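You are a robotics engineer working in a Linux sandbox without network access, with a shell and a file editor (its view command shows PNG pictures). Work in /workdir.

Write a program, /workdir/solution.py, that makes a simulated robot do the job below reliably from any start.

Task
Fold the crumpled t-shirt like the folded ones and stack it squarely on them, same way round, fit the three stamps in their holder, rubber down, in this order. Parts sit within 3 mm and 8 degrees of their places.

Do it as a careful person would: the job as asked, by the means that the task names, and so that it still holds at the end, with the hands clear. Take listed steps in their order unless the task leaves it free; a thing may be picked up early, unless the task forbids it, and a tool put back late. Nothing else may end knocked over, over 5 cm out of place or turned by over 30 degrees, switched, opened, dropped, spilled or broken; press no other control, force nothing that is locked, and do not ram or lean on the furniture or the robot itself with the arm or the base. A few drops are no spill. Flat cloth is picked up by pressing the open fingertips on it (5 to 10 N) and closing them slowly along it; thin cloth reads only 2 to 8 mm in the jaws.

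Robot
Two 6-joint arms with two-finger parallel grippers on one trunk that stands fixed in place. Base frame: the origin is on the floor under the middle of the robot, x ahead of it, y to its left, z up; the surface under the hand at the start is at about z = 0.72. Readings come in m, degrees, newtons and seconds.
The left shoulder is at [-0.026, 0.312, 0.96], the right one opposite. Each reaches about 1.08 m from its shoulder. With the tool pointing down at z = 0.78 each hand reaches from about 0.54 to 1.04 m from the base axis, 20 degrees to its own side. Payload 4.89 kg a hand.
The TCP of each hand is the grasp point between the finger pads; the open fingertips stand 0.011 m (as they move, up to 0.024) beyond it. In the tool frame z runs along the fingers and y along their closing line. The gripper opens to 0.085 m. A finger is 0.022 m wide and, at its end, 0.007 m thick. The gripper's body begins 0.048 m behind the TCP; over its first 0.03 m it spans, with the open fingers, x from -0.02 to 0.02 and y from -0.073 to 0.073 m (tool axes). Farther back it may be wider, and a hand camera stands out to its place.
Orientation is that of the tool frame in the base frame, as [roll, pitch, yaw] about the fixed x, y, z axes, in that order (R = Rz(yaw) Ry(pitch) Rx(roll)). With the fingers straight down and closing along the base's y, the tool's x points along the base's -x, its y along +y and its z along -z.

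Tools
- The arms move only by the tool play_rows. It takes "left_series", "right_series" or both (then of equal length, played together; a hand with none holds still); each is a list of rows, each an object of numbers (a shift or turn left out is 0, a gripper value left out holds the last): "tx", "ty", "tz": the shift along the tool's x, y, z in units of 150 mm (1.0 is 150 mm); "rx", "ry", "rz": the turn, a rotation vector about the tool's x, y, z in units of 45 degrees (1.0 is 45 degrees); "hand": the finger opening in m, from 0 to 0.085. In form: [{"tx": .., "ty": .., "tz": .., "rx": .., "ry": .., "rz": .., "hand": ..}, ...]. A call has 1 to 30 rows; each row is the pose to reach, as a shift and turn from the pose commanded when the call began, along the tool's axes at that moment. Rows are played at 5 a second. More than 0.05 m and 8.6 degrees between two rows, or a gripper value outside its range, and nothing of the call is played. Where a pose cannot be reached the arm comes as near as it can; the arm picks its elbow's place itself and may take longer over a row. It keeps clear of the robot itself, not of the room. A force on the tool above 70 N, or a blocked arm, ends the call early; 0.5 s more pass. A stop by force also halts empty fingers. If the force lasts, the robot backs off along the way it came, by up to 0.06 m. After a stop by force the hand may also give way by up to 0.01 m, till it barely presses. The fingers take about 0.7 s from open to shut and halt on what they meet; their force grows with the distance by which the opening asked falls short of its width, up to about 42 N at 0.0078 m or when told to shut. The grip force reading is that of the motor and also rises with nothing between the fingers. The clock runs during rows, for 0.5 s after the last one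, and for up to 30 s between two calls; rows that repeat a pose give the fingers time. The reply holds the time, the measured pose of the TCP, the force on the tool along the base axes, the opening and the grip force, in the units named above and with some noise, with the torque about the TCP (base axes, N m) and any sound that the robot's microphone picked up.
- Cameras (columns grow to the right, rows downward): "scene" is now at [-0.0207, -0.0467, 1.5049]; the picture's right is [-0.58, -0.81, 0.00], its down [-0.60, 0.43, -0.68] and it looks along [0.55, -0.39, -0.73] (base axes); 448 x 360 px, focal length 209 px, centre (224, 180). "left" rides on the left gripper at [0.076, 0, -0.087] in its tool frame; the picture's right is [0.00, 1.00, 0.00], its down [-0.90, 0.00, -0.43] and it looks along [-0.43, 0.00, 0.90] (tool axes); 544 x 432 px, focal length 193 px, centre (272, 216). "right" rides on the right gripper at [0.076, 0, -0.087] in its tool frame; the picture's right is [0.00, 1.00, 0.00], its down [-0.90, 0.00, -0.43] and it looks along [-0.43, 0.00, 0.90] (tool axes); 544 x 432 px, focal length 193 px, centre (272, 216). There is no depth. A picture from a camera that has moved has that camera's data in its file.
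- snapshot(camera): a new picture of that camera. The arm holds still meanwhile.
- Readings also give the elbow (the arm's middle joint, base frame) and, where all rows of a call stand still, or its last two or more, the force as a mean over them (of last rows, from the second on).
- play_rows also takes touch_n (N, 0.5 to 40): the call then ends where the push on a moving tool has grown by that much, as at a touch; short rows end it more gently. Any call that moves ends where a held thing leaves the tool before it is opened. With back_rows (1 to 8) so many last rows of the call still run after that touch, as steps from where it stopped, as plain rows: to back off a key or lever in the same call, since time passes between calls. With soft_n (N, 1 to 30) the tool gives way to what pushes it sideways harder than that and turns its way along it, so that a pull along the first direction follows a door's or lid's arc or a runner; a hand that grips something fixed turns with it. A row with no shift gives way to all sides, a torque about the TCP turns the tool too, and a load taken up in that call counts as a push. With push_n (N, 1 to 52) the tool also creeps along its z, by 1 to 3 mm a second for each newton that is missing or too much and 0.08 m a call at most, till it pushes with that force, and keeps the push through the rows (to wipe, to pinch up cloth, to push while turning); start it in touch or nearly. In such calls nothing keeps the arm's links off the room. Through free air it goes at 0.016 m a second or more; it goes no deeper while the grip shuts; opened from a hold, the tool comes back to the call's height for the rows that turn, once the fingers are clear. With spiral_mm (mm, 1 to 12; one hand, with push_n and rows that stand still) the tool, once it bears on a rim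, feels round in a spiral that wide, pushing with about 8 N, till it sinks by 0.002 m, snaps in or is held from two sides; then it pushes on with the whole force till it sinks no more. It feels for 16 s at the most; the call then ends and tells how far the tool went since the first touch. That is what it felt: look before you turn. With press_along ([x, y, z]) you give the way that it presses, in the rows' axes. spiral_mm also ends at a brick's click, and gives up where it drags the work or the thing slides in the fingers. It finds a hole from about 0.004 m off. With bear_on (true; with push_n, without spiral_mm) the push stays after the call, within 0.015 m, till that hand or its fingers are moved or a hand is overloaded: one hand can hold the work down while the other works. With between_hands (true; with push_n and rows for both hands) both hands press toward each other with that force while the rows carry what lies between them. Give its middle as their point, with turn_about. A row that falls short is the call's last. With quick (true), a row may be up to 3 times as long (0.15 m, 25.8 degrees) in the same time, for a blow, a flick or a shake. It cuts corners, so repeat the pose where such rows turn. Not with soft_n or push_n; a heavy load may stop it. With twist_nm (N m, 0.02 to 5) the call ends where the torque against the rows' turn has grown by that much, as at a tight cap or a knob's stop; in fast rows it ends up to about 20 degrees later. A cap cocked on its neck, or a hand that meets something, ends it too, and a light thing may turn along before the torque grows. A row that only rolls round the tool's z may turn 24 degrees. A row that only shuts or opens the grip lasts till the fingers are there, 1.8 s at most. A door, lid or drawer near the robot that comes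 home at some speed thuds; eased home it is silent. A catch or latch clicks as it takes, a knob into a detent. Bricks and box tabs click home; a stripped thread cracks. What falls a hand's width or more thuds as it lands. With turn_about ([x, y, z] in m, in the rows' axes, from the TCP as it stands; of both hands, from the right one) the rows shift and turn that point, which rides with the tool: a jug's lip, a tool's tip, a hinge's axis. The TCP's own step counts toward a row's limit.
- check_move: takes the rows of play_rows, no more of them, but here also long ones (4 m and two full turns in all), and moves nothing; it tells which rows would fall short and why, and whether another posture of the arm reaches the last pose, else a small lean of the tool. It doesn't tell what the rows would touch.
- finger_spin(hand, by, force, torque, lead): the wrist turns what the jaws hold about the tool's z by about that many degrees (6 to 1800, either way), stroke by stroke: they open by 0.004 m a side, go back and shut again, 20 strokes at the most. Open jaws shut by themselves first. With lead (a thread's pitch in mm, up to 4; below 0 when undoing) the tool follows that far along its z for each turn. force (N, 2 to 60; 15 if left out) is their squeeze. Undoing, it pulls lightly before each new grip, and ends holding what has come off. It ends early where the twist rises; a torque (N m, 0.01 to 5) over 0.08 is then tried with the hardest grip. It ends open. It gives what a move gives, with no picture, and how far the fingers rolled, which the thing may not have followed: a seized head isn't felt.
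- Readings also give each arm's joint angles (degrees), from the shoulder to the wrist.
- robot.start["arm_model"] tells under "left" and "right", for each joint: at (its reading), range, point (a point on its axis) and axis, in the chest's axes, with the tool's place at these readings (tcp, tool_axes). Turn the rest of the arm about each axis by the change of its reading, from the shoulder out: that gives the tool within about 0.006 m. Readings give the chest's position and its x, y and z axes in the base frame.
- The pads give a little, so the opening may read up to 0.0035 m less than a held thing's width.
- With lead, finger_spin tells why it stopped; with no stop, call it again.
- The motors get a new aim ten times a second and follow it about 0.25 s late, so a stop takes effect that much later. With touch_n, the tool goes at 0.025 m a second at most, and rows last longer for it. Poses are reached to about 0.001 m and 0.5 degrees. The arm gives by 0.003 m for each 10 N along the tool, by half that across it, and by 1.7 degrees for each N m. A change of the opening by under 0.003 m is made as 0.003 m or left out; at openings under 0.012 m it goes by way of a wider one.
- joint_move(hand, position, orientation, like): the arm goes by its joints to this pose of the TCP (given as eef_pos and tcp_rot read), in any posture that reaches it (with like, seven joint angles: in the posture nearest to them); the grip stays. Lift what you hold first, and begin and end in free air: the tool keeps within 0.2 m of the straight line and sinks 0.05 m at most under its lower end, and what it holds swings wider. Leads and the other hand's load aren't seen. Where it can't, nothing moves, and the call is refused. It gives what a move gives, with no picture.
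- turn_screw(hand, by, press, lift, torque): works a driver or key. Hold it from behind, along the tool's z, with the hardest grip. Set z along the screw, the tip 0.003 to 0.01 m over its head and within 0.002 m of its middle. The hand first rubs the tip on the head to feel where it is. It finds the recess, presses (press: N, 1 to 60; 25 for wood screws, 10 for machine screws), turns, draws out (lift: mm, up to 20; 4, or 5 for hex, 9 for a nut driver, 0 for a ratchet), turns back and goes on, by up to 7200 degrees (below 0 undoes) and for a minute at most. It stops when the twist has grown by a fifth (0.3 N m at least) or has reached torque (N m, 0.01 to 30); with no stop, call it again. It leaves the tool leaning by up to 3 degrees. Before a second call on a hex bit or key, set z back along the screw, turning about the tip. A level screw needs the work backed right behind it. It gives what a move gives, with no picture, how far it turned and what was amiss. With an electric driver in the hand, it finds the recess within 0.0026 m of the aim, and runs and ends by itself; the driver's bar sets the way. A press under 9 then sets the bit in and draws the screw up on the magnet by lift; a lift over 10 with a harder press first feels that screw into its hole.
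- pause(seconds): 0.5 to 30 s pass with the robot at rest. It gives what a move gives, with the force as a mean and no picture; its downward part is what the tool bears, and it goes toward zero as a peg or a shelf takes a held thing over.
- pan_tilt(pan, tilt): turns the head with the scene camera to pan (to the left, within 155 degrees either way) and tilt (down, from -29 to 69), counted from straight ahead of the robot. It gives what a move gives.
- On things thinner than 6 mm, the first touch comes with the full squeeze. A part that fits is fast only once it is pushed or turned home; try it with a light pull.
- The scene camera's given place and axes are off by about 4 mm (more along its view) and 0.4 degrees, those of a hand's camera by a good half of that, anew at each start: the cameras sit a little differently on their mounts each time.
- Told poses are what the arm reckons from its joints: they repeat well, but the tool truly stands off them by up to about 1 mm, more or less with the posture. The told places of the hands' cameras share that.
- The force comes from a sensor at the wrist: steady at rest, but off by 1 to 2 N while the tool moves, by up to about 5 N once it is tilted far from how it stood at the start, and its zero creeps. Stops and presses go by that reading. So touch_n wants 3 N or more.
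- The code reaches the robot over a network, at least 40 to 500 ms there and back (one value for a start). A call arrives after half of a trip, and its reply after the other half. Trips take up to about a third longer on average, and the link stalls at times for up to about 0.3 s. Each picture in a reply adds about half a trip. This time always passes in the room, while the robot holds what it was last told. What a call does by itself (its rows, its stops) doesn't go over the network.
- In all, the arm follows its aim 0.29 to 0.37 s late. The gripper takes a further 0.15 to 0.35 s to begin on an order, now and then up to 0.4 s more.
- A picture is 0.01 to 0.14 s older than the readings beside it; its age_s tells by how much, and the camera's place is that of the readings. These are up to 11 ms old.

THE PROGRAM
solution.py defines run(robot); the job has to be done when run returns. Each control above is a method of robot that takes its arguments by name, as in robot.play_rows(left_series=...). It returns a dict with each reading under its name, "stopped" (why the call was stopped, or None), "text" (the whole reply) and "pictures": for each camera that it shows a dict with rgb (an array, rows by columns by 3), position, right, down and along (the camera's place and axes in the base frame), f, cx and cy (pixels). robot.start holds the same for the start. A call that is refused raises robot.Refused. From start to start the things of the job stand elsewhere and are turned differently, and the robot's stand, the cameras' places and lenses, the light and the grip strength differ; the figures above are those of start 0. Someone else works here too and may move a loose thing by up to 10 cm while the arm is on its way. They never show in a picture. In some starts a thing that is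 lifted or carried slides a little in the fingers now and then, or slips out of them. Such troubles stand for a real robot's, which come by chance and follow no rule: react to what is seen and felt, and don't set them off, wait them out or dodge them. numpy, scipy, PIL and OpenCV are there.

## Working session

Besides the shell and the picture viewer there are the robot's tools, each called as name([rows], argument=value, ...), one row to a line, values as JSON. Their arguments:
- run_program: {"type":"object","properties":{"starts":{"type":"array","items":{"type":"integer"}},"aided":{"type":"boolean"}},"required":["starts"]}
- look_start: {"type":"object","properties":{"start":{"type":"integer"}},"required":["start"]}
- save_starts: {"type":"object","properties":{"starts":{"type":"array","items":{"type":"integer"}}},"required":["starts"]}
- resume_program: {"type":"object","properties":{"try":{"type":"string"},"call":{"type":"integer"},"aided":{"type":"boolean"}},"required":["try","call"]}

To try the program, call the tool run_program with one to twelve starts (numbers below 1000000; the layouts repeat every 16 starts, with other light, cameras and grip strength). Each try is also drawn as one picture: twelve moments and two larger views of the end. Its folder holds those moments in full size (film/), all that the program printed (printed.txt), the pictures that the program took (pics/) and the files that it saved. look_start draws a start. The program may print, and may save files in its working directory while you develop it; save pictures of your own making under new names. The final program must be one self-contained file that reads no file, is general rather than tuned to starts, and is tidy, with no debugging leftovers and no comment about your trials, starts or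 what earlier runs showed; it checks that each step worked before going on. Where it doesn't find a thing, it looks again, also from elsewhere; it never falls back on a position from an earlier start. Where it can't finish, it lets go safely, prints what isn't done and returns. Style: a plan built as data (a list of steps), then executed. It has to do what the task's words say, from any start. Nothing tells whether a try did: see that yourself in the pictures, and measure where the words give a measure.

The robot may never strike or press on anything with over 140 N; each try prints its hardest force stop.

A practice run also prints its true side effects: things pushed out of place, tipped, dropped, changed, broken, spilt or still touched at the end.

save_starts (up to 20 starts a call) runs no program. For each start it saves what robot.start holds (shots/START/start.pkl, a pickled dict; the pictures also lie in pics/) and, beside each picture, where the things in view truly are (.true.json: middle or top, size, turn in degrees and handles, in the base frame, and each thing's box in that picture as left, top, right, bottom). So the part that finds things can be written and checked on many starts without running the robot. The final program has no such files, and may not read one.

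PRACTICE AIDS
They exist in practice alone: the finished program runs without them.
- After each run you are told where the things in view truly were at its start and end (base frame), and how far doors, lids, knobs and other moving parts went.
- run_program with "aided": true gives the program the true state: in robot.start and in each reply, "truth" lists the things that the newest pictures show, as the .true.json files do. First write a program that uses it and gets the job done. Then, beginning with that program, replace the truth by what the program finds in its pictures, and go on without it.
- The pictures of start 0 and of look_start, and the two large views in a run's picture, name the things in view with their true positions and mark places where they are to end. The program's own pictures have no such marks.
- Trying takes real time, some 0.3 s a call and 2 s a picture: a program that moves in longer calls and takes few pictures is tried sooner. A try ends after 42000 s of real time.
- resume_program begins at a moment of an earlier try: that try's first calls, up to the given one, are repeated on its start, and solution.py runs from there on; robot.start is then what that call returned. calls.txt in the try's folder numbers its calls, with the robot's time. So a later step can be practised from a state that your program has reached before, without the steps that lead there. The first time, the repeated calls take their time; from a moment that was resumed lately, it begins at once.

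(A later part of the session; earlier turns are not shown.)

```bash
cd /workdir; wc -l src/*; cat src/j_stamps.py src/k_plan.py
```

```text
   326 src/a_base.py
   148 src/b_see.py
   115 src/c_parts.py
   191 src/c_shirt.py
   110 src/d_room.py
   246 src/e_ways.py
   135 src/f_worker.py
   131 src/g_find.py
   307 src/h_spread.py
   268 src/i_fold.py
   197 src/j_stamps.py
    46 src/k_plan.py
  2220 total


# ---------------------------------------------------------------- steps: fitting the stamps

TIP_HEIGHT = 0.016
FINGER_PLAY = 0.014
TURN_SHARES, LEAN_SHARES = vec(0, 0, 0.5, 1, 1, 1), vec(0, 0, 0, 0, 1, 1)
TIPPING_LEAN = 64


def from_holder(work, place):
    return np.max(abs(unplaced(place[:2], work.holder)) - HOLDER_SIZE / 2)


def floor_at(work, place):
    return RIM_Z if from_holder(work, place) < 0 else TABLE_Z


def free_spot(work, *margins):
    """The spot nearest to the holder at which a stamp stands clear of everything, and within these margins."""
    room, points = work.room, work.room.grid.points
    stamps = [norm(points - spot) - 0.085 for spots in work.stamps_near.values() for spot in spots]
    reach = 0.2 - abs(reach_to(points) - 0.58)
    free = np.min([room.clear_depth - 0.06, room.tall_distance - 0.16, reach, *stamps, *margins], 0)
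    return points.reshape(-1, 2)[np.argmax(np.minimum(free, 0) - 0.02 * norm(points - work.holder[:2]))]


def room_for_grip(work, views, stamp, place, yaw, width):
    """The margin of the open fingers to what stands round the stamp, and of the gripper's body to the pile."""
    grid = views[0].grid
    standing = sum(view.blue() | view.wooden() & ~view.orange() for view in views) == len(views)
    own = abs(unplaced(grid.points, place)) < np.ptp(stamp.shape[0], axis=0) / 2 + 0.004
    fingers = [(x, side * (width + FINGER_PLAY + y) / 2)
               for x in (-0.011, 0, 0.011) for y in (0, 0.022) for side in (1, -1)]
    free = -grid.read(grid.depth(grid.opened(standing & ~own.all(-1), 0.003)), placed(fingers, (*place[:2], yaw)), -1)
    body = placed([(x, y) for x in (-0.08, 0.02) for y in (-0.07, 0, 0.07)], (*place[:2], yaw))
    return 2 * min(free.min(), 0.02) - 0.01 * np.sum(from_pile(work, body) < 0.01)


def lowest_path(work, stamp, start, end):
    """A waypoint, and the height at which the stamp then passes the holder, the other stamps and the pile."""
    vias = (start + end) / 2 + Grid((-0.2, -0.2), (0.21, 0.21), 0.025).points.reshape(-1, 2)
    paths = np.vstack([np.linspace(start, vias, 12), np.linspace(vias, end, 12)])

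    def too_near(distances, wanted):
        return distances.min(0) < min(wanted, distances[0, 0] - 0.002, distances[-1, 0] - 0.002)

    heights = np.full(len(vias), RIM_Z + 0.011)
    for name in {rest.name for rest in STAMPS} - {stamp.name}:
        spots = work.stamps_near.get(name)
        heights[np.any([too_near(norm(paths - spot), 0.072) for spot in spots], 0) if spots else ...] = PILE_Z + 0.005
    heights[too_near(from_pile(work, paths), 0.06)] = PILE_Z + 0.07
    astray = too_near(work.room.tall_distance_at(paths), 0.15)
    best = np.argmin(heights + astray + 0.05 * (norm(vias - start) + norm(vias - end)))
    return vias[best], heights[best]


def stamp_track(work, stamp, place, spot, floor):
    """The track of the fingertips from a grip on the stamp down to a spot on this floor."""
    (via, height), first = lowest_path(work, stamp, place[:2], spot), floor_at(work, place)
    heights = vec(first, *[height + 0.005 * (first > TABLE_Z)] * 3, floor + 0.017, floor)
    return pose([place[:2], place[:2], via, spot, spot, spot], TIP_HEIGHT + heights, place[2])


def stamp_way(work, stamp, place, views, spot, floor):
    """The best way along that track that leaves the stamp square with the holder."""
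    track, tracks, merits = stamp_track(work, stamp, place, spot, floor), [], []
    for angle, width in stamp.widths.items():
        merit = room_for_grip(work, views, stamp, place, place[2] + angle, width) - (width - min(stamp.widths.values()))
        for turn in wrap(work.holder[2] - place[2] + np.arange(0, 360, stamp.symmetry)):
            tracks.append([track + pose((0, 0), fingertip(width) - fingertip(0), angle + turn * TURN_SHARES)])
            merits.append(merit)
    return best_way(work.room, tracks, vec(*merits), may_lean=False)


def tipping_way(work, track, width):
    """The best way along that track that ends with the camera's side of the hand, and the stamp's top, raised."""
    choices = []
    for hand, turn in itertools.product(HANDS, range(-180, 180, 15)):
        lean = -TIPPING_LEAN * np.outer(LEAN_SHARES, heading(track[0, 3] + turn))
        p = track + pose((0, 0), 0, turn * TURN_SHARES, lean)
        p[:, :3] -= fingertip(width) * pointing(p)
        p[:, 3] -= 360 * np.round(roll(hand, p) / 360)
        poses = {hand: filled(hand, p)}
        way = Way(poses, soft_least(margin_along(work.room, poses), arm_links(hand, p)[:, 4, :, 2].min() - 0.82))
        choices.append((way.margin - 0.0001 * abs(roll(hand, p[-1])), way))
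    return max(choices, key=lambda choice: choice[0])[1]


def reach_over(work, way, width):
    (hand, poses), = way.poses.items()
    if way.margin < ENOUGH - 0.02:
        raise Setback("the stamp is out of reach")
    work.travel({hand: raised(poses[0], 0.045)}, {hand: width + FINGER_PLAY})


def grip_stamp(work, way, width, slack):
    (hand, poses), = way.poses.items()
    work.move(Leg({hand: raised(poses[0], 0.022)}, 0.1))
    if cut_short(work.play(Leg({hand: poses[0]}, 0.03), touch_n=7)):
        raise Setback("a finger met something beside the stamp")
    work.way = way
    work.move(grip_leg([hand], width - 0.01))
    if not -0.005 < work.gap(hand) - width < slack:
        raise Setback("the fingers do not hold the stamp squarely")


def touch_down(work, hand, p, push):
    """Lowers the hand till it pushes so hard, and tells how far above the pose p it then is."""
    work.play(Leg({hand: raised(p, -0.007)}, 0.015), touch_n=push)
    return work.pose(hand)[2] - p[2]


def set_down(work, way, in_pocket):
    """Sets the stamp down. On a rim it feels round for the pocket; if it stops even higher, it is taken back."""
    (hand, poses), = way.poses.items()
    work.carry(*legs_of(way.poses, 0.1, 0, 1), *legs_of(way.poses, GENTLE, 1, 3), *legs_of(way.poses, 0.1, 3, 4))
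    proud = touch_down(work, hand, poses[-1], 5)
    if in_pocket and proud > RIM_Z - POCKET_Z + 0.001:
        work.carry(*legs_of({hand: raised(poses[::-1], proud)}, GENTLE, 0, 4))
        touch_down(work, hand, poses[0], 5)
        work.release(FINGER_PLAY)
        raise Setback("the stamp has shifted in the fingers")
    if in_pocket and proud > 0.003:
        work.play(Leg({hand: work.aim(hand)}), push_n=12, spiral_mm=7)
    if not work.holds(hand):
        raise Setback("the stamp slipped out of the fingers")
    work.release(FINGER_PLAY)


def pressed_home(work, pocket):
    """Presses on the stamp in a pocket with shut fingers, and tells whether its top is as low as it should be."""
    hand = min(HANDS, key=lambda hand: norm(work.pose(hand)[:2] - pocket))
    seated = pose(pocket, POCKET_Z + STAMP_HEIGHT + fingertip(0), work.pose(hand)[3])
    work.move(Leg({hand: raised(seated, 0.04)}, GENTLE), grip_leg([hand], 0.0), Leg({hand: raised(seated, 0.012)}, 0.1))
    proud = touch_down(work, hand, seated, 8)
    work.move(Leg({hand: raised(seated, 0.05)}, GENTLE))
    return abs(proud) < 0.0025


def move_stamp(work, stamp, place, views, spot, floor):
    """Takes the stamp from its place to the spot, after a last look that it is still there."""
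    way = stamp_way(work, stamp, place, views, spot, floor)
    (hand, poses), = way.poses.items()
    width = stamp.widths[min(stamp.widths, key=lambda angle: abs(wrap(poses[0, 3] - place[2] - angle, 180)))]
    reach_over(work, way, width)
    mark_near(work.view(hand, place[:2], floor_at(work, place) + STAMP_HEIGHT, 0.04, 0.001), stamp, place[:2], 0.012)
    grip_stamp(work, way, width, 0.003 if floor == POCKET_Z else FINGER_PLAY)
    set_down(work, way, floor == POCKET_Z)
    work.room.note([place[:2]], [spot])
    work.stamps_near[stamp.name] = [spot]


def stand_up(work, stamp):
    """Takes a stamp that lies on its side to a free spot, and tips it onto its rubber there."""
    place, width = find_tipped(work, stamp), max(stamp.widths.values())
    spot = free_spot(work, work.room.clear_depth - 0.13)
    way = tipping_way(work, stamp_track(work, stamp, place, spot, TABLE_Z + 0.004), width)
    reach_over(work, way, width)
    grip_stamp(work, way, width, FINGER_PLAY)
    set_down(work, way, False)
    work.stamps_near[stamp.name] = [spot]


def fit_stamp(work, stamp):
    """Fits a stamp in its pocket; one that lies on its side or may lean on the holder is first stood on the table."""
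    pocket = placed(stamp.pocket, work.holder)
    try:
        place, views = find_stamp(work, stamp)
    except Setback:
        stand_up(work, stamp)
        place, views = find_stamp(work, stamp)
    if norm(place[:2] - pocket) < 0.005 and pressed_home(work, pocket):
        return
    if from_holder(work, place) < 0.025:
        move_stamp(work, stamp, place, views, free_spot(work), TABLE_Z)
        place, views = find_stamp(work, stamp)
    move_stamp(work, stamp, place, views, pocket, POCKET_Z)
    if not pressed_home(work, pocket):
        raise Setback(f"the {stamp.name} stamp does not sit in its pocket")


def make_room(work):
    """Where the table is tight for folding the shirt, sets aside the stamps that stand in the way."""
    room, grid = work.room, work.room.grid
    if work.flat_places[1][0] > 0.003:
        return
    find_holder(work)
    spots = [find_stamp(work, stamp)[0][:2] for stamp in STAMPS]
    room.note(taken=spots)
    places, _ = places_to_fold(room, work.pile)
    room.note(put=spots)
    needed = grid.depth(joined([grid.inside(placed(FOLDING_ROOM, place)) for place in places[:5]], grid))
    for stamp, spot in zip(STAMPS, spots):
        if grid.read(needed, spot) > -0.045:
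            move_stamp(work, stamp, *find_stamp(work, stamp), free_spot(work, -needed - 0.1), TABLE_Z)
    work.flat_places = places_to_fold(room, work.pile)


# ---------------------------------------------------------------- the plan

Step = namedtuple("Step", "name action arguments needs attempts", defaults=((), None, 4))

PLAN = [
    Step("survey the tables", survey, attempts=3),
    Step("make room to fold", make_room, needs="survey the tables", attempts=2),
    Step("spread the shirt out on its face", spread_shirt, needs="survey the tables", attempts=8),
    Step("fold in one side", fold_side, (1,), "spread the shirt out on its face"),
    Step("fold in the other side", fold_side, (-1,), "fold in one side"),
    Step("fold the hem end over", fold_across, needs="fold in the other side"),
    Step("stack the shirt on the pile", stack_shirt, needs="fold the hem end over"),
    Step("square it up", square_up, needs="stack the shirt on the pile", attempts=2),
    Step("pat it smooth", pat_down, needs="stack the shirt on the pile", attempts=2),
    Step("check the stack", check_stack, needs="stack the shirt on the pile"),
    Step("measure the holder", find_holder, needs="survey the tables", attempts=3),
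    *(Step(f"fit the {stamp.name} stamp", fit_stamp, (stamp,), "measure the holder", 10) for stamp in STAMPS),
    Step("take the hands clear", Worker.travel, ({},), attempts=2),
]
REDO_FROM, REDOS = 2, 3


def run(robot):
    """Works through the plan; a step that fails is tried again, and a spoilt shirt is folded anew."""
    work, done, failures, redos, index = Worker(robot), {None}, Counter(), 0, 0
    while index < len(PLAN):
        step = PLAN[index]
        if step.needs not in done or failures[step.name] >= step.attempts:
            index += 1
            continue
        try:
            work.setbacks = failures[step.name]
            step.action(work, *step.arguments)
            done.add(step.name)
            index += 1
        except Setback as setback:
            print(f"{step.name}: {setback}")
            failures[step.name] += 1
            work.let_go()
            if isinstance(setback, Spoilt) and redos < REDOS:
                done -= {later.name for later in PLAN[REDO_FROM:]}
                failures, redos, index = Counter(), redos + 1, REDO_FROM
    missing = [step.name for step in PLAN if step.name not in done]
    print("Not done: " + "; ".join(missing) if missing else "All steps are done.")
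```

```bash
cd /workdir; cat src/c_parts.py src/b_see.py
```

```text
# ---------------------------------------------------------------- the stamps and their holder
# The holder's own x runs across it. A stamp's own x lies the same way when it sits in its pocket.

def rectangle(length, width):
    return resampled(np.array([(1, 1), (-1, 1), (-1, -1), (1, -1)]) * (length / 2, width / 2), 0.002)


def circle(width):
    return resampled(heading(np.arange(0, 360, 5)) * width / 2, 0.002)


Stamp = namedtuple("Stamp", "name mark shape widths symmetry pocket")
STAMPS = (Stamp("square", View.red, rectangle(0.044, 0.044), {0: 0.044, 90: 0.044}, 90, vec(0, 0.075)),
          Stamp("round", View.yellow, circle(0.048), dict.fromkeys(range(0, 180, 15), 0.048), 15, vec(0, -0.005)),
          Stamp("oblong", View.green, rectangle(0.056, 0.03), {0: 0.03, 90: 0.056}, 180, vec(0, -0.08)))
STAMP_HEIGHT = 0.032
HOLDER_SIZE = vec(0.0745, 0.2202)
RIM_Z, POCKET_Z = 0.736, 0.7255


def aligned(shape, grid, mask, place, reaches=(0.015, 0.01, 0.006, 0.004, 0.003, 0.002, 0.002)):
    """The shape moved onto the mask's outline: its place, its scale and the share of it that fits."""
    own, own_normals = shape
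    outline, outline_normals = grid.outline(mask, 0.001)
    tree = cKDTree(np.hstack([outline, 0.004 * outline_normals]))
    place, scale = np.array(place, float), 1.0
    for reach in reaches:
        arms, normals = turned(own * scale, place[2]), turned(own_normals, place[2])
        distance, index = tree.query(np.hstack([place[:2] + arms, 0.004 * normals]))
        weights = np.maximum(1 - (distance / reach) ** 2, 0)
        misses = np.sum((outline[index] - place[:2] - arms) * normals, -1)
        slopes = np.column_stack([normals, np.sum(turned(arms, 90) * normals, -1), np.sum(arms * normals, -1)])
        weighted = slopes.T * weights
        step = np.linalg.solve(weighted @ slopes + np.diag([0.1, 0.1, 1e-3, 2e-3]), weighted @ misses)
        place += vec(*step[:2], np.degrees(step[2]))
        scale *= 1 + step[3]
    return place, scale, np.mean(distance < 0.002)


def holder_in(view, near):
    """The holder's place, either way round."""
    grid = view.grid
    pieces = blobs(grid, grid.opened(view.orange(), 0.002), 0.002)
    if pieces:
        core = min(pieces, key=lambda piece: norm(grid.points[piece] - near).min())
        table = np.median(view.red_blue[grid.ring(core, 0.015, 0.04) & view.seen])
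        tinted = view.seen & (view.red_blue > 0.6 * table + 0.4 * np.median(view.red_blue[core]))
        mask = max(blobs(grid, grid.opened(tinted, 0.002)), key=lambda piece: (piece & core).sum())
        guesses = [box_round(grid.points[part]) for part in (mask, core)]
        place, scale, share = max((aligned(rectangle(*HOLDER_SIZE), grid, mask, guess) for guess in guesses),
                                  key=lambda fit: fit[2])
        if share > 0.6 and abs(scale - 1) < 0.07:
            return place
    raise Setback("the holder is not in view")


def pockets_matched(view, place):
    """The holder's place, turned the way round in which the pockets' rims lie on edges in the picture."""
    shades = cv2.GaussianBlur(view.light, (0, 0), 2.0)
    edges = np.hypot(*np.gradient(shades))
    rims = np.vstack([stamp.shape[0] + 0.001 * stamp.shape[1] + stamp.pocket for stamp in STAMPS])
    return max((place, place + (0, 0, 180)), key=lambda way: np.sqrt(view.grid.read(edges, placed(rims, way))).mean())


def patches_in(view, stamp):
    """The small patches in the colour of the stamp's mark and rubber: middle, area and share of wood round each."""
    grid, wood = view.grid, view.wooden() & ~view.red() & ~view.orange()
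    patches = blobs(grid, grid.opened(stamp.mark(view), 0.001), 0.00004)[:20]
    return [(grid.points[patch].mean(0), grid.area(patch), wood[grid.ring(patch, 0.003, 0.007)].mean())
            for patch in patches if grid.area(patch) < 0.003]


def marks_in(view, stamp):
    """The places where the stamp's mark shows on wood."""
    return [middle for middle, area, framed in patches_in(view, stamp) if area < 0.0012 and framed > 0.6]


def mark_near(view, stamp, near, within):
    for mark in marks_in(view, stamp):
        if norm(mark - near) < within:
            return mark
    raise Setback(f"the {stamp.name} stamp is not where it was seen")


def stamp_in(view, stamp, near):
    """The stamp's place, from the outline of its top."""
    grid, middle = view.grid, mark_near(view, stamp, near, 0.04)
    distance, mark = norm(grid.points - middle), stamp.mark(view)
    wood = (distance < 0.019) & ~grid.grown(mark, 0.002) & view.wooden()
    top = view.seen & (view.red_blue > np.median(view.red_blue[wood]) - 0.22)
    top &= view.red_green < np.median(view.red_green[wood]) + 0.13
    top = ndimage.binary_fill_holes(top | grid.grown(mark & (distance < 0.018), 0.001) | (distance < 0.01))
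    top = min(blobs(grid, grid.opened(top & (distance < 0.042), 0.003)), key=lambda piece: distance[piece].min())
    fits = [aligned(stamp.shape, grid, top, (*middle, angle)) for angle in range(0, stamp.symmetry, 30)]
    place, scale, share = max(fits, key=lambda fit: fit[2])
    if share < 0.5 or not 0.88 < scale < 1.25 or norm(place[:2] - middle) > 0.009:
        raise Setback(f"the {stamp.name} stamp's outline is unclear")
    return place


def block_in(view, near):
    """The place of the block of wood at a spot, which must be of a stamp's size."""
    grid = view.grid
    for block in blobs(grid, grid.opened(view.wooden() & ~view.orange(), 0.005), 0.0009):
        if grid.area(block) < 0.004 and norm(grid.points[block] - near).min() < 0.025:
            return box_round(grid.points[block])
    raise Setback("no stamp lies there")


def rubber_shown(view, stamp, near):
    """The area of the stamp's rubber that shows at a spot, less that of its mark."""
    return sum(area * np.sign(0.6 - framed) for middle, area, framed in patches_in(view, stamp)
               if norm(middle - near) < 0.05)

# ---------------------------------------------------------------- seeing

SHIRT_TINT = vec(-0.305, 0, 0.075)


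class Grid:
    """A square-celled map of the table's plane: rows run along x, columns along y."""

    def __init__(self, low, high, cell):
        self.low, self.cell = np.asarray(low, float), cell
        axes = [np.arange(a, b, cell) for a, b in zip(low, high)]
        self.points = np.stack(np.meshgrid(*axes, indexing="ij"), -1)

    def read(self, values, points, outside=0.0):
        index = np.moveaxis((np.asarray(points) - self.low) / self.cell, -1, 0)
        found = ndimage.map_coordinates(np.asarray(values, np.float32), index.reshape(2, -1), order=1, cval=outside)
        return found.reshape(index.shape[1:])

    def depth(self, mask):
        """Distance to the mask's border: positive inside, negative outside."""
        inside, outside = (cv2.distanceTransform(m.astype(np.uint8), cv2.DIST_L2, 5) for m in (mask, ~mask))
        return (np.minimum(inside, 1e4) - np.minimum(outside, 1e4) + np.where(mask, -0.5, 0.5)) * self.cell

    def grown(self, mask, by):
        return self.depth(mask) > -by

    def opened(self, mask, by):
        return mask & self.grown(self.depth(mask) > by, by + self.cell)

    def closed(self, mask, by):
        return ~self.opened(~mask, by)

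    def ring(self, mask, inner, outer):
        return abs(self.depth(mask) + (inner + outer) / 2) < (outer - inner) / 2

    def inside(self, corners):
        cells = np.round((corners - self.low) / self.cell).astype(np.int32)
        return cv2.fillPoly(np.zeros(self.points.shape[:2], np.uint8), [cells[:, ::-1].copy()], 1) > 0

    def area(self, mask):
        return mask.sum() * self.cell ** 2

    def outline(self, mask, spacing=0.004):
        contours, _ = cv2.findContours(mask.astype(np.uint8), cv2.RETR_EXTERNAL, cv2.CHAIN_APPROX_NONE)
        ring = max(contours, key=cv2.contourArea)[:, 0, ::-1] * self.cell + self.low
        points, normals = resampled(ndimage.gaussian_filter1d(ring, 1.0, axis=0, mode="wrap"), spacing)
        return points + normals * self.cell / 2, normals


def resampled(ring, spacing):
    """Evenly spaced points round a closed line, anticlockwise, and their outward normals."""
    following = np.roll(ring, -1, axis=0)
    if np.sum(ring[:, 0] * following[:, 1] - ring[:, 1] * following[:, 0]) < 0:
        ring = ring[::-1]
    ring = np.vstack([ring, ring[:1]])
    run = np.append(0, np.cumsum(norm(np.diff(ring, axis=0))))
    at = np.linspace(0, run[-1], max(8, int(run[-1] / spacing)), endpoint=False)
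    points = np.stack([np.interp(at, run, ring[:, k]) for k in (0, 1)], -1)
    return points, turned(unit(np.roll(points, -1, axis=0) - np.roll(points, 1, axis=0)), -90)


def project(picture, xy, z):
    offset = np.concatenate([xy, np.broadcast_to(z, xy.shape[:-1])[..., None]], -1) - picture["position"]
    depth = np.maximum(offset @ picture["along"], 1e-4)
    return (picture["cx"] - 0.5 + picture["f"] * (offset @ picture["right"]) / depth,
            picture["cy"] - 0.5 + picture["f"] * (offset @ picture["down"]) / depth)


class View:
    """A picture laid on one level, as if seen from straight above. A hand's gap masks its fingers."""

    def __init__(self, picture, grid, z, gap=None):
        self.picture, self.grid, self.z = picture, grid, z
        self.u, self.v = u, v = project(picture, grid.points, z)
        rows, columns = picture["rgb"].shape[:2]
        self.seen = (u > 1) & (v > 1) & (u < columns - 2) & (v < rows - 2)
        if gap is not None:
            aside, below = abs(u - picture["cx"]) / picture["f"], (v - picture["cy"]) / picture["f"]
            finger = 4.0 * gap - 0.05
            self.seen &= ~((below > 0.05) & (aside > finger) & (aside < finger + 0.37))
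            self.seen &= ~((below > 0.31) & (aside > finger)) & (below < 0.62)
        self.rgb = self.laid(cv2.GaussianBlur(np.asarray(picture["rgb"], np.float32), (0, 0), 0.6))
        red, green, blue = np.moveaxis(np.log(self.rgb + 4) + np.float32(picture.get("balance", 0)), -1, 0)
        self.light, self.red_blue, self.red_green, self.green_blue = green, red - blue, red - green, green - blue

    def laid(self, image):
        return cv2.remap(image, self.u.astype(np.float32), self.v.astype(np.float32), cv2.INTER_LINEAR)

    def blue(self):
        return self.seen & (self.red_blue < -0.17) & (self.green_blue < 0.07)

    def red(self):
        return self.seen & (self.red_green > 0.45) & (self.green_blue < 0.35)

    def green(self):
        return self.seen & (self.red_green < -0.08) & (self.green_blue > 0.16)

    def yellow(self):
        return self.seen & (self.green_blue - 1.5 * self.red_green > 0.3) & (self.red_green > -0.05)

    def orange(self):
        glaring = (self.rgb[..., 0] > 250) & (self.red_green > 0.25) & (self.red_blue > 0.65)
        return self.seen & (glaring | (self.red_green > 0.3) & (self.green_blue > 0.42) & (self.red_blue > 0.88))

    def wooden(self):
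        return self.seen & (self.red_blue > 0.47)

    def plain(self):
        """Wide, even stretches that are neither cloth, nor floor, nor the robot's dark base."""
        shades = cv2.GaussianBlur(np.log(np.asarray(self.picture["rgb"], np.float32) + 10), (0, 0), 1.5)
        shades = np.dstack([shades[..., 1], 1.5 * (shades[..., 0] - shades[..., 2])])
        slope = np.sqrt(np.sum(np.square(np.gradient(shades, axis=(0, 1))), (0, 3)))
        even = self.seen & (self.laid(slope) < 0.015) & ~self.blue() & ~self.wooden()
        even &= self.light > np.percentile(np.append(self.light[self.seen], 0), 90) - 0.85
        return joined(blobs(self.grid, self.grid.opened(even, 0.012), 0.03), self.grid)


def colour_balance(views):
    """What has to be added to one camera's log colours to give the shirts in its views their usual tint."""
    masks = [view.grid.opened(view.blue(), 0.02) for view in views]
    tints = np.vstack([np.dstack([view.red_green, 0 * view.light, -view.green_blue])[mask]
                       for view, mask in zip(views, masks)])
    return np.clip(SHIRT_TINT - np.median(tints, 0), -0.1, 0.1) if len(tints) > 150 else np.zeros(3)


def blobs(grid, mask, least_area=0.0):
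    """The mask's connected parts, the largest first."""
    labels, _ = ndimage.label(mask)
    areas = np.bincount(labels.ravel())[1:] * grid.cell ** 2
    return [labels == i + 1 for i in np.argsort(-areas) if areas[i] >= least_area]


def joined(pieces, grid):
    return sum(pieces, np.zeros(grid.points.shape[:2], bool))


def hull(mask):
    filled = np.zeros(mask.shape, np.uint8)
    if mask.any():
        cv2.fillConvexPoly(filled, cv2.convexHull(np.int32(np.argwhere(mask)[:, ::-1])), 1)
    return filled > 0


def box_round(points):
    """The place of the smallest rectangle round the points, with its x along the short side."""
    middle, size, angle = cv2.minAreaRect(np.float32(points * 1000))
    return vec(*np.divide(middle, 1000), angle + 90 * (size[0] > size[1]))
```

View /workdir/tmp/a.png

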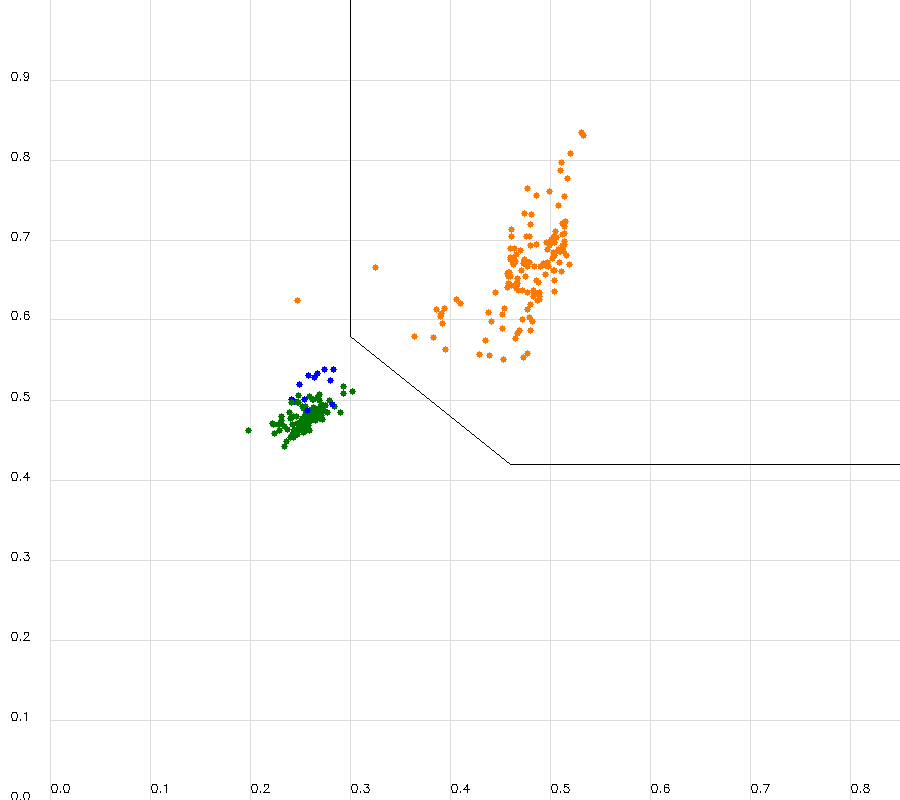

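```bash
cd /workdir; cat src/g_find.py src/f_worker.py; cat dev/e33.py; ls runs | tail -8
```

```text
# ---------------------------------------------------------------- steps: looking round

def overviews(camera, pictures, balance):
    gap = OPEN if camera in HANDS else None
    return [View({**picture, "balance": balance}, ROOM_GRID, TABLE_Z, gap) for picture in pictures]


def survey(work):
    """Maps the tables from several places, and tells the pile from the crumpled shirt."""
    for x, y, z in itertools.islice(work.vantages, 4):
        work.travel({hand: pose((x, y * SIDE[hand]), z) for hand in HANDS}, dict.fromkeys(HANDS, OPEN))
        for hand in HANDS:
            work.overviews[hand].append(work.snapshot(hand))
        if not work.overviews["scene"]:
            work.call("pan_tilt", pan=0, tilt=55)
            work.overviews["scene"].append(work.snapshot("scene"))
    views = []
    for camera, pictures in work.overviews.items():
        work.balances[camera] = colour_balance(overviews(camera, pictures, 0))
        views += overviews(camera, pictures, work.balances[camera])
    work.room = room = Room(views)
    if len(room.shirts) < 2:
        raise Setback("the pile and the crumpled shirt are not both in view")
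    for pile in room.shirts[:4]:
        with contextlib.suppress(Setback):
            work.pile = find_pile(work, room.middle(pile))
            heap = next(piece for piece in room.shirts if piece is not pile)
            work.shirt_near = room.middle(heap)
            room.settle(pile, heap)
            work.flat_places = places_to_fold(room, work.pile)
            return
    raise Setback("none of the shirts in view is folded")


def find_pile(work, near):
    """The place of the pile's top shirt."""
    for height in (0.33, 0.42):
        cloth = Cloth(work.look(near, height, PILE_Z - 0.004, 0.26, 0.0015))
        fit, near = cloth.packet(), cloth.middle
        if cloth.whole:
            break
    if not fit or fit.share < 0.85 or not 0.031 < cloth.area < 0.045:
        raise Setback("the pile is not in view")
    return fit.place


def from_packet(place, points):
    """How far points lie outside the edges of a folded shirt at this place."""
    return np.max(abs(unplaced(points, place) - PACKET_MIDDLE) - vec(PACKET_LENGTH, PACKET_WIDTH) / 2, -1)


def from_pile(work, points):
    return from_packet(work.pile, points)


def find_shirt(work):
    """The shirt as it lies on the table now, or None if it shows nowhere beside the pile."""
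    if work.cloth:
        return work.cloth
    elsewhere = [vec(0.55, y) for y in (0.0, 0.5, -0.5, 0.95, -0.95)]
    for near in [work.shirt_near] + sorted(elsewhere, key=lambda spot: norm(spot - work.shirt_near)):
        with contextlib.suppress(Setback):
            for height, turn in ((0.53, 0), (0.53, 0), (0.6, 70)):
                view = work.look(near, height, TABLE_Z + 0.008, turn=turn)
                points = view.grid.points
                work.cloth = Cloth(view, (from_pile(work, points) < 0.035) | (work.room.clearance(points) < -0.12))
                work.shirt_near = near = work.cloth.middle
                if work.cloth.whole and norm(near - points.mean((0, 1))) < 0.15:
                    break
        if work.cloth:
            return work.cloth


def find_holder(work):
    """Measures the holder's place and tells which way round it stands."""
    room = work.room
    round_pile = placed(PACKET_MIDDLE + 0.25 * heading(np.arange(0, 360, 90)), work.pile)
    for near in [room.middle(piece) for piece in room.holders[:3]] + list(round_pile):
        with contextlib.suppress(Setback):
            rough = holder_in(work.look(near, 0.28, RIM_Z, 0.25), near)
            views = work.look_closely(rough[:2], RIM_Z, 0.14, 0.0007, rough[2])
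            work.holder = agreed_place([pockets_matched(view, holder_in(view, rough[:2])) for view in views], 360)
            return
    raise Setback("the holder is not in view")


def agreed_place(places, symmetry):
    first, second = places
    turn = wrap(second[2] - first[2], symmetry)
    if norm(second[:2] - first[:2]) > 0.014 or abs(turn) > 10:
        raise Setback("two views disagree")
    return vec(*(first[:2] + second[:2]) / 2, first[2] + turn / 2)


def find_stamp(work, stamp):
    """The stamp's place, and the close views of it."""
    offsets = [vec(-0.05, 0)] + [radius * heading(angle) for radius in (0.17, 0.33) for angle in range(210, -150, -60)]
    for spot in [*work.stamps_near.get(stamp.name, ()), *placed(offsets, (*work.holder[:2], work.pile[2]))]:
        with contextlib.suppress(Setback):
            overview = work.look(spot, 0.25, TABLE_Z + STAMP_HEIGHT, 0.33, 0.0012)
            seen = {each.name: marks for each in STAMPS if (marks := marks_in(overview, each))}
            work.stamps_near.update(seen)
            for mark in sorted(seen.get(stamp.name, ()), key=lambda mark: norm(mark - spot))[:2]:
                with contextlib.suppress(Setback):
                    views = list(work.look_closely(mark, TABLE_Z + STAMP_HEIGHT, 0.085, 0.0005))
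                    return agreed_place([stamp_in(view, stamp, mark) for view in views], stamp.symmetry), views
    raise Setback(f"the {stamp.name} stamp is not in view")


def tipped_place(work, stamp, near):
    """The place of the stamp that lies on its side near a spot, with its x towards the rubber."""
    z = TABLE_Z + STAMP_HEIGHT
    near = block_in(next(work.look_closely(near, z, 0.07, 0.001)), near)[:2]
    place = agreed_place([block_in(view, near) for view in work.look_closely(near, z, 0.07, 0.001)], 90)
    towards = sum(rubber_shown(view, stamp, near) * unit(view.picture["position"][:2] - near)
                  for turn in (0, 90) for view in work.look_closely(near, z, 0.07, 0.001, place[2] + turn, 0.12))
    if norm(towards) < 0.00005:
        raise Setback(f"it is unclear how the {stamp.name} stamp lies")
    return place + (0, 0, 90 * np.round((bearing(towards) - place[2]) / 90))


def find_tipped(work, stamp):
    """Looks round the holder for the stamp lying on its side."""
    for spot in placed(0.17 * heading(np.arange(0, 360, 90)), work.holder):
        for middle, _, framed in patches_in(work.look(spot, 0.25, TABLE_Z + STAMP_HEIGHT, 0.33, 0.0012), stamp)[:6]:
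            if framed > 0.15 and work.room.tall_distance_at(middle) > 0.08:
                with contextlib.suppress(Setback):
                    return tipped_place(work, stamp, middle)
    raise Setback(f"the {stamp.name} stamp is not in view")


# ---------------------------------------------------------------- looking and handling

CAMERA_BACK = 0.076
FULL_GAP = 0.016
PINCH_PUSH = 6
VANTAGES = [(0.40, 0.80, 1.28), (0.62, 0.72, 1.22), (0.62, 0.25, 1.25), (0.42, 0.22, 1.28),
            (0.30, 0.90, 1.25), (0.50, 0.50, 1.32), (0.75, 0.45, 1.15)]


class Worker(Arms):
    """The two arms, and what is known of the room and the things in it."""

    def __init__(self, robot):
        super().__init__(robot)
        self.vantages, self.overviews = itertools.cycle(VANTAGES), {"left": [], "right": [], "scene": []}
        self.room = self.pile = self.holder = self.flat_places = None
        self.shirt_near = self.shirt_angle = self.heart_end = self.cloth = None
        self.stamps_near, self.combed, self.uses = {}, set(), Counter()
        self.way, self.leeway, self.setbacks = None, 0.015, 0

    def move(self, *legs):
        """Plays the legs; if they end early, the arms are given more room from then on."""
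        reply = self.play(*legs)
        if cut_short(reply):
            self.leeway += 0.0 if "left the tool" in reply["text"] else 0.01
            raise Setback(f"a move ended early ({reply['stopped'] or 'out of reach'})")

    def travel(self, goals, gaps={}):
        """Takes hands through free air to these poses; a hand that has none is parked."""
        poses = route(self.room, {hand: self.pose(hand) for hand in HANDS}, {**PARKED, **goals}, self.leeway)
        self.move(*legs_of(poses, BRISK, 0, 1), *legs_of(poses, FAST, 1, -2, gaps),
                  *legs_of(poses, BRISK, -2, -1, gaps))

    def view(self, hand, middle, z, half, cell):
        return View(self.snapshot(hand), Grid(middle - half, middle + half, cell), z, self.gap(hand))

    def look(self, middle, height, z=TABLE_Z, half=0.42, cell=0.002, turn=0):
        """A view of the place from the hand that gets over it best."""
        choices = []
        for hand, lean in itertools.product(HANDS, range(0, 60, 5)):
            outwards = unit(middle - ARM_FOOT[hand])
            p = pose(middle, z, bearing(outwards) / 2 + turn, outwards * lean)
            p[:3] -= height * pointing(p)
            choices.append((min(both_margin(self.room, {hand: p}), 0.03) - 0.0003 * lean, hand, p))
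        _, hand, p = max(choices, key=lambda choice: choice[0])
        self.travel({hand: p}, {hand: OPEN})
        return self.view(hand, middle, z, half, cell)

    def look_closely(self, middle, z, half, cell, yaw=90.0, aside=0.0):
        """Two views from above and from opposite sides, so that the camera's errors cancel."""
        choices = []
        for hand, turn in itertools.product(HANDS, range(-75, 91, 15)):
            yaws = yaw + turn + vec(0, 180)
            poses = pose(middle + (CAMERA_BACK - aside) * heading(yaws), z + 0.115, yaws)
            poses[:, 3] -= 360 * np.round(roll(hand, poses) / 360)
            choices.append((min(both_margin(self.room, {hand: poses}).min(), 0.03) - 0.0003 * abs(turn), hand, poses))
        _, hand, poses = max(choices, key=lambda choice: choice[0])
        for p in sorted(poses, key=lambda p: abs(p[3] - self.pose(hand)[3])):
            self.travel({hand: p}, {hand: OPEN})
            yield self.view(hand, middle, z, half, cell)

    def pinch(self, way, span=0.04):
        """Presses the open fingertips on the cloth's edge and closes them along it, the inner one resting."""
        todo = {hand: poses[0] for hand, poses in way.poses.items()}
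        inwards = {hand: pose(closing_way(p), 0) for hand, p in todo.items()}
        hover = 0.003 + fingertip(span) - fingertip(0)
        for attempt in range(3):
            down = {hand: raised(p, hover) + inwards[hand] * (0.008 * attempt - span / 2) for hand, p in todo.items()}
            if attempt == 0:
                over = max(({hand: within_reach(hand, raised(p, by)) for hand, p in down.items()}
                            for by in (0.05, 0.035, 0.02)), key=lambda poses: min(both_margin(self.room, poses), 0))
                self.travel(over, dict.fromkeys(todo, span))
                self.move(Leg(down, 0.1))
                self.check_cloth_unmoved(next(iter(todo)))
                self.way, self.cloth, self.heart_end = way, None, None
            else:
                self.move(grip_leg(todo, span), Leg({hand: raised(p, 0.02) for hand, p in down.items()}, GENTLE),
                          Leg(down, 0.1))
            rest = {hand: self.aim(hand) for hand in todo}
            closing = [Leg({hand: p + inwards[hand] * span / 2 * share for hand, p in rest.items()}, span / 1.1,
                           dict.fromkeys(todo, span * (1 - share))) for share in (1 / 3, 2 / 3, 1)]
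            self.play(*[grip_leg(todo, span)] * 3, *closing, grip_leg(todo, 0.0), push_n=PINCH_PUSH)
            if max(map(self.gap, todo)) > FULL_GAP:
                self.move(grip_leg(todo, 0.0))
            if max(map(self.gap, todo)) > FULL_GAP:
                raise Setback("the fingers met something hard")
            todo = {hand: p for hand, p in todo.items() if self.gap(hand) < EMPTY_GAP}
            if not todo:
                return
        raise Setback("the fingers caught no cloth")

    def check_cloth_unmoved(self, hand):
        cloth, view = self.cloth, self.view(hand, self.pose(hand)[:2], self.cloth.view.z, 0.09, 0.003)
        depth, unprinted = (cloth.grid.read(cloth.grid.depth(mask), view.grid.points)
                            for mask in (cloth.mask, ~cloth.mask | cloth.view.blue()))
        gone = view.seen & (depth > 0.012) & (unprinted > 0.045) & (view.red_blue > -0.1)
        come = view.blue() & (depth < -0.03) & (from_pile(self, view.grid.points) > 0.04)
        if view.grid.area(gone | come) > 0.001 * (1 + 2 * self.setbacks):
            raise Setback("the shirt no longer lies as it was seen")

    def carry(self, *legs):
        """Moves what the hands hold, and makes sure that they still do."""
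        self.move(*legs)
        if not all(map(self.holds, self.way.poses)):
            raise Setback("it slipped out of the fingers")

    def release(self, by=0.026, sweep=0.0):
        """Opens the fingers, sweeps on to comb down what they held, and draws them back along themselves."""
        poses, self.way = self.way.poses, None
        for length in np.linspace(sweep, 0, 4):
            swept = {hand: self.aim(hand) + pose(length * unit(p[-1, :2] - p[-2, :2]), 0) for hand, p in poses.items()}
            if both_margin(self.room, swept) > ENOUGH:
                break
        back = {hand: p - np.append(0.04 * pointing(p), np.zeros(3)) for hand, p in swept.items()}
        exits, _ = eased(self.room, {hand: np.array([swept[hand], p, raised(p, 0.05)]) for hand, p in back.items()}, 12)
        back, up = ({hand: p[k] for hand, p in exits.items()} for k in (1, 2))
        self.move(Leg({}, gaps={hand: min(self.gap(hand) + by, OPEN) for hand in poses}), Leg(swept, 0.08),
                  Leg(back, 0.12), Leg(up if both_margin(self.room, up) > ENOUGH else back, BRISK))

    def let_go(self):
        """Sets down whatever is still held: at the end of its way if that is near, else back where it lay."""
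        self.cloth = None
        if not self.way:
            return
        poses = self.way.poses
        off = sum(norm(p[:, :3] - self.pose(hand)[:3]) for hand, p in poses.items()) / len(poses)
        if off[-1] > 0.04 and any(map(self.holds, poses)):
            self.shirt_near = np.mean([p[0, :2] for p in poses.values()], 0)
            with contextlib.suppress(Setback):
                self.play(*[Leg({hand: raised(p[i], 0.006) for hand, p in poses.items()}, GENTLE)
                            for i in range(off.argmin(), -1, -1)])
        with contextlib.suppress(Setback):
            self.release(0.02)

# stamps only; each stamp is first laid on its side
CAP=36
PLAN[:]=[s for s in PLAN if s.name in ('survey the tables','measure the holder')]
def tru(tag,stamp): t=SPY.true.get(stamp.name+' stamp',{}); log('TRUE',tag,stamp.name,t.get('centre'),t.get('yaw'),t.get('tilt'))
def lay(work,stamp,on_holder):
    global TIPPING_LEAN
    place,views=find_stamp(work,stamp); width=max(stamp.widths.values()); place=place+(0,0,90)
    spot=placed(stamp.pocket,work.holder) if on_holder else free_spot(work,work.room.clear_depth-.1)
    TIPPING_LEAN=66 if stamp.name=='oblong' else 73
    way=tipping_way(work,stamp_track(work,stamp,place,spot,(RIM_Z if on_holder else TABLE_Z)+(.004 if stamp.name=='oblong' else .01)),width)
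    TIPPING_LEAN=64
    reach_over(work,way,width); grip_stamp(work,way,width,FINGER_PLAY); set_down(work,way,False); work.stamps_near[stamp.name]=[spot]
    work.room.note([place[:2]],[])
def trial(work,k):
    stamp=STAMPS[(2-k)]; L=SPY.layout()
    lay(work,stamp,stamp.name=='oblong' and L%2==1)
    if L%3!=k:
        try: stand_up(work,stamp)
        except Setback as e: log('PRINT stand_up',e); work.let_go()
tipped_place=traced(tipped_place,lambda r,w,s,n:'%s near %s true %s'%(r,n,[SPY.true[s.name+' stamp'].get(a) for a in('centre','yaw','tilt')]))
rubber_shown=traced(rubber_shown,lambda r,v,s,n:'%.0f cam %s'%(r*1e6,v.picture['position'][:2]-n))
tipping_way=traced(tipping_way,lambda r,*a:'%.3f %s'%(r.margin,{h:p[[0,-1]].round(2).tolist() for h,p in r.poses.items()}))
for k in range(3):
    PLAN+=[Step('lay %d'%k,trial,(k,),'measure the holder',2),Step('fit %d'%k,fit_stamp,(STAMPS[2-k],),'measure the holder',3)]
032_start174
032_start175
033_start176
033_start177
033_start181
033_start182
033_start186
033_start191
```

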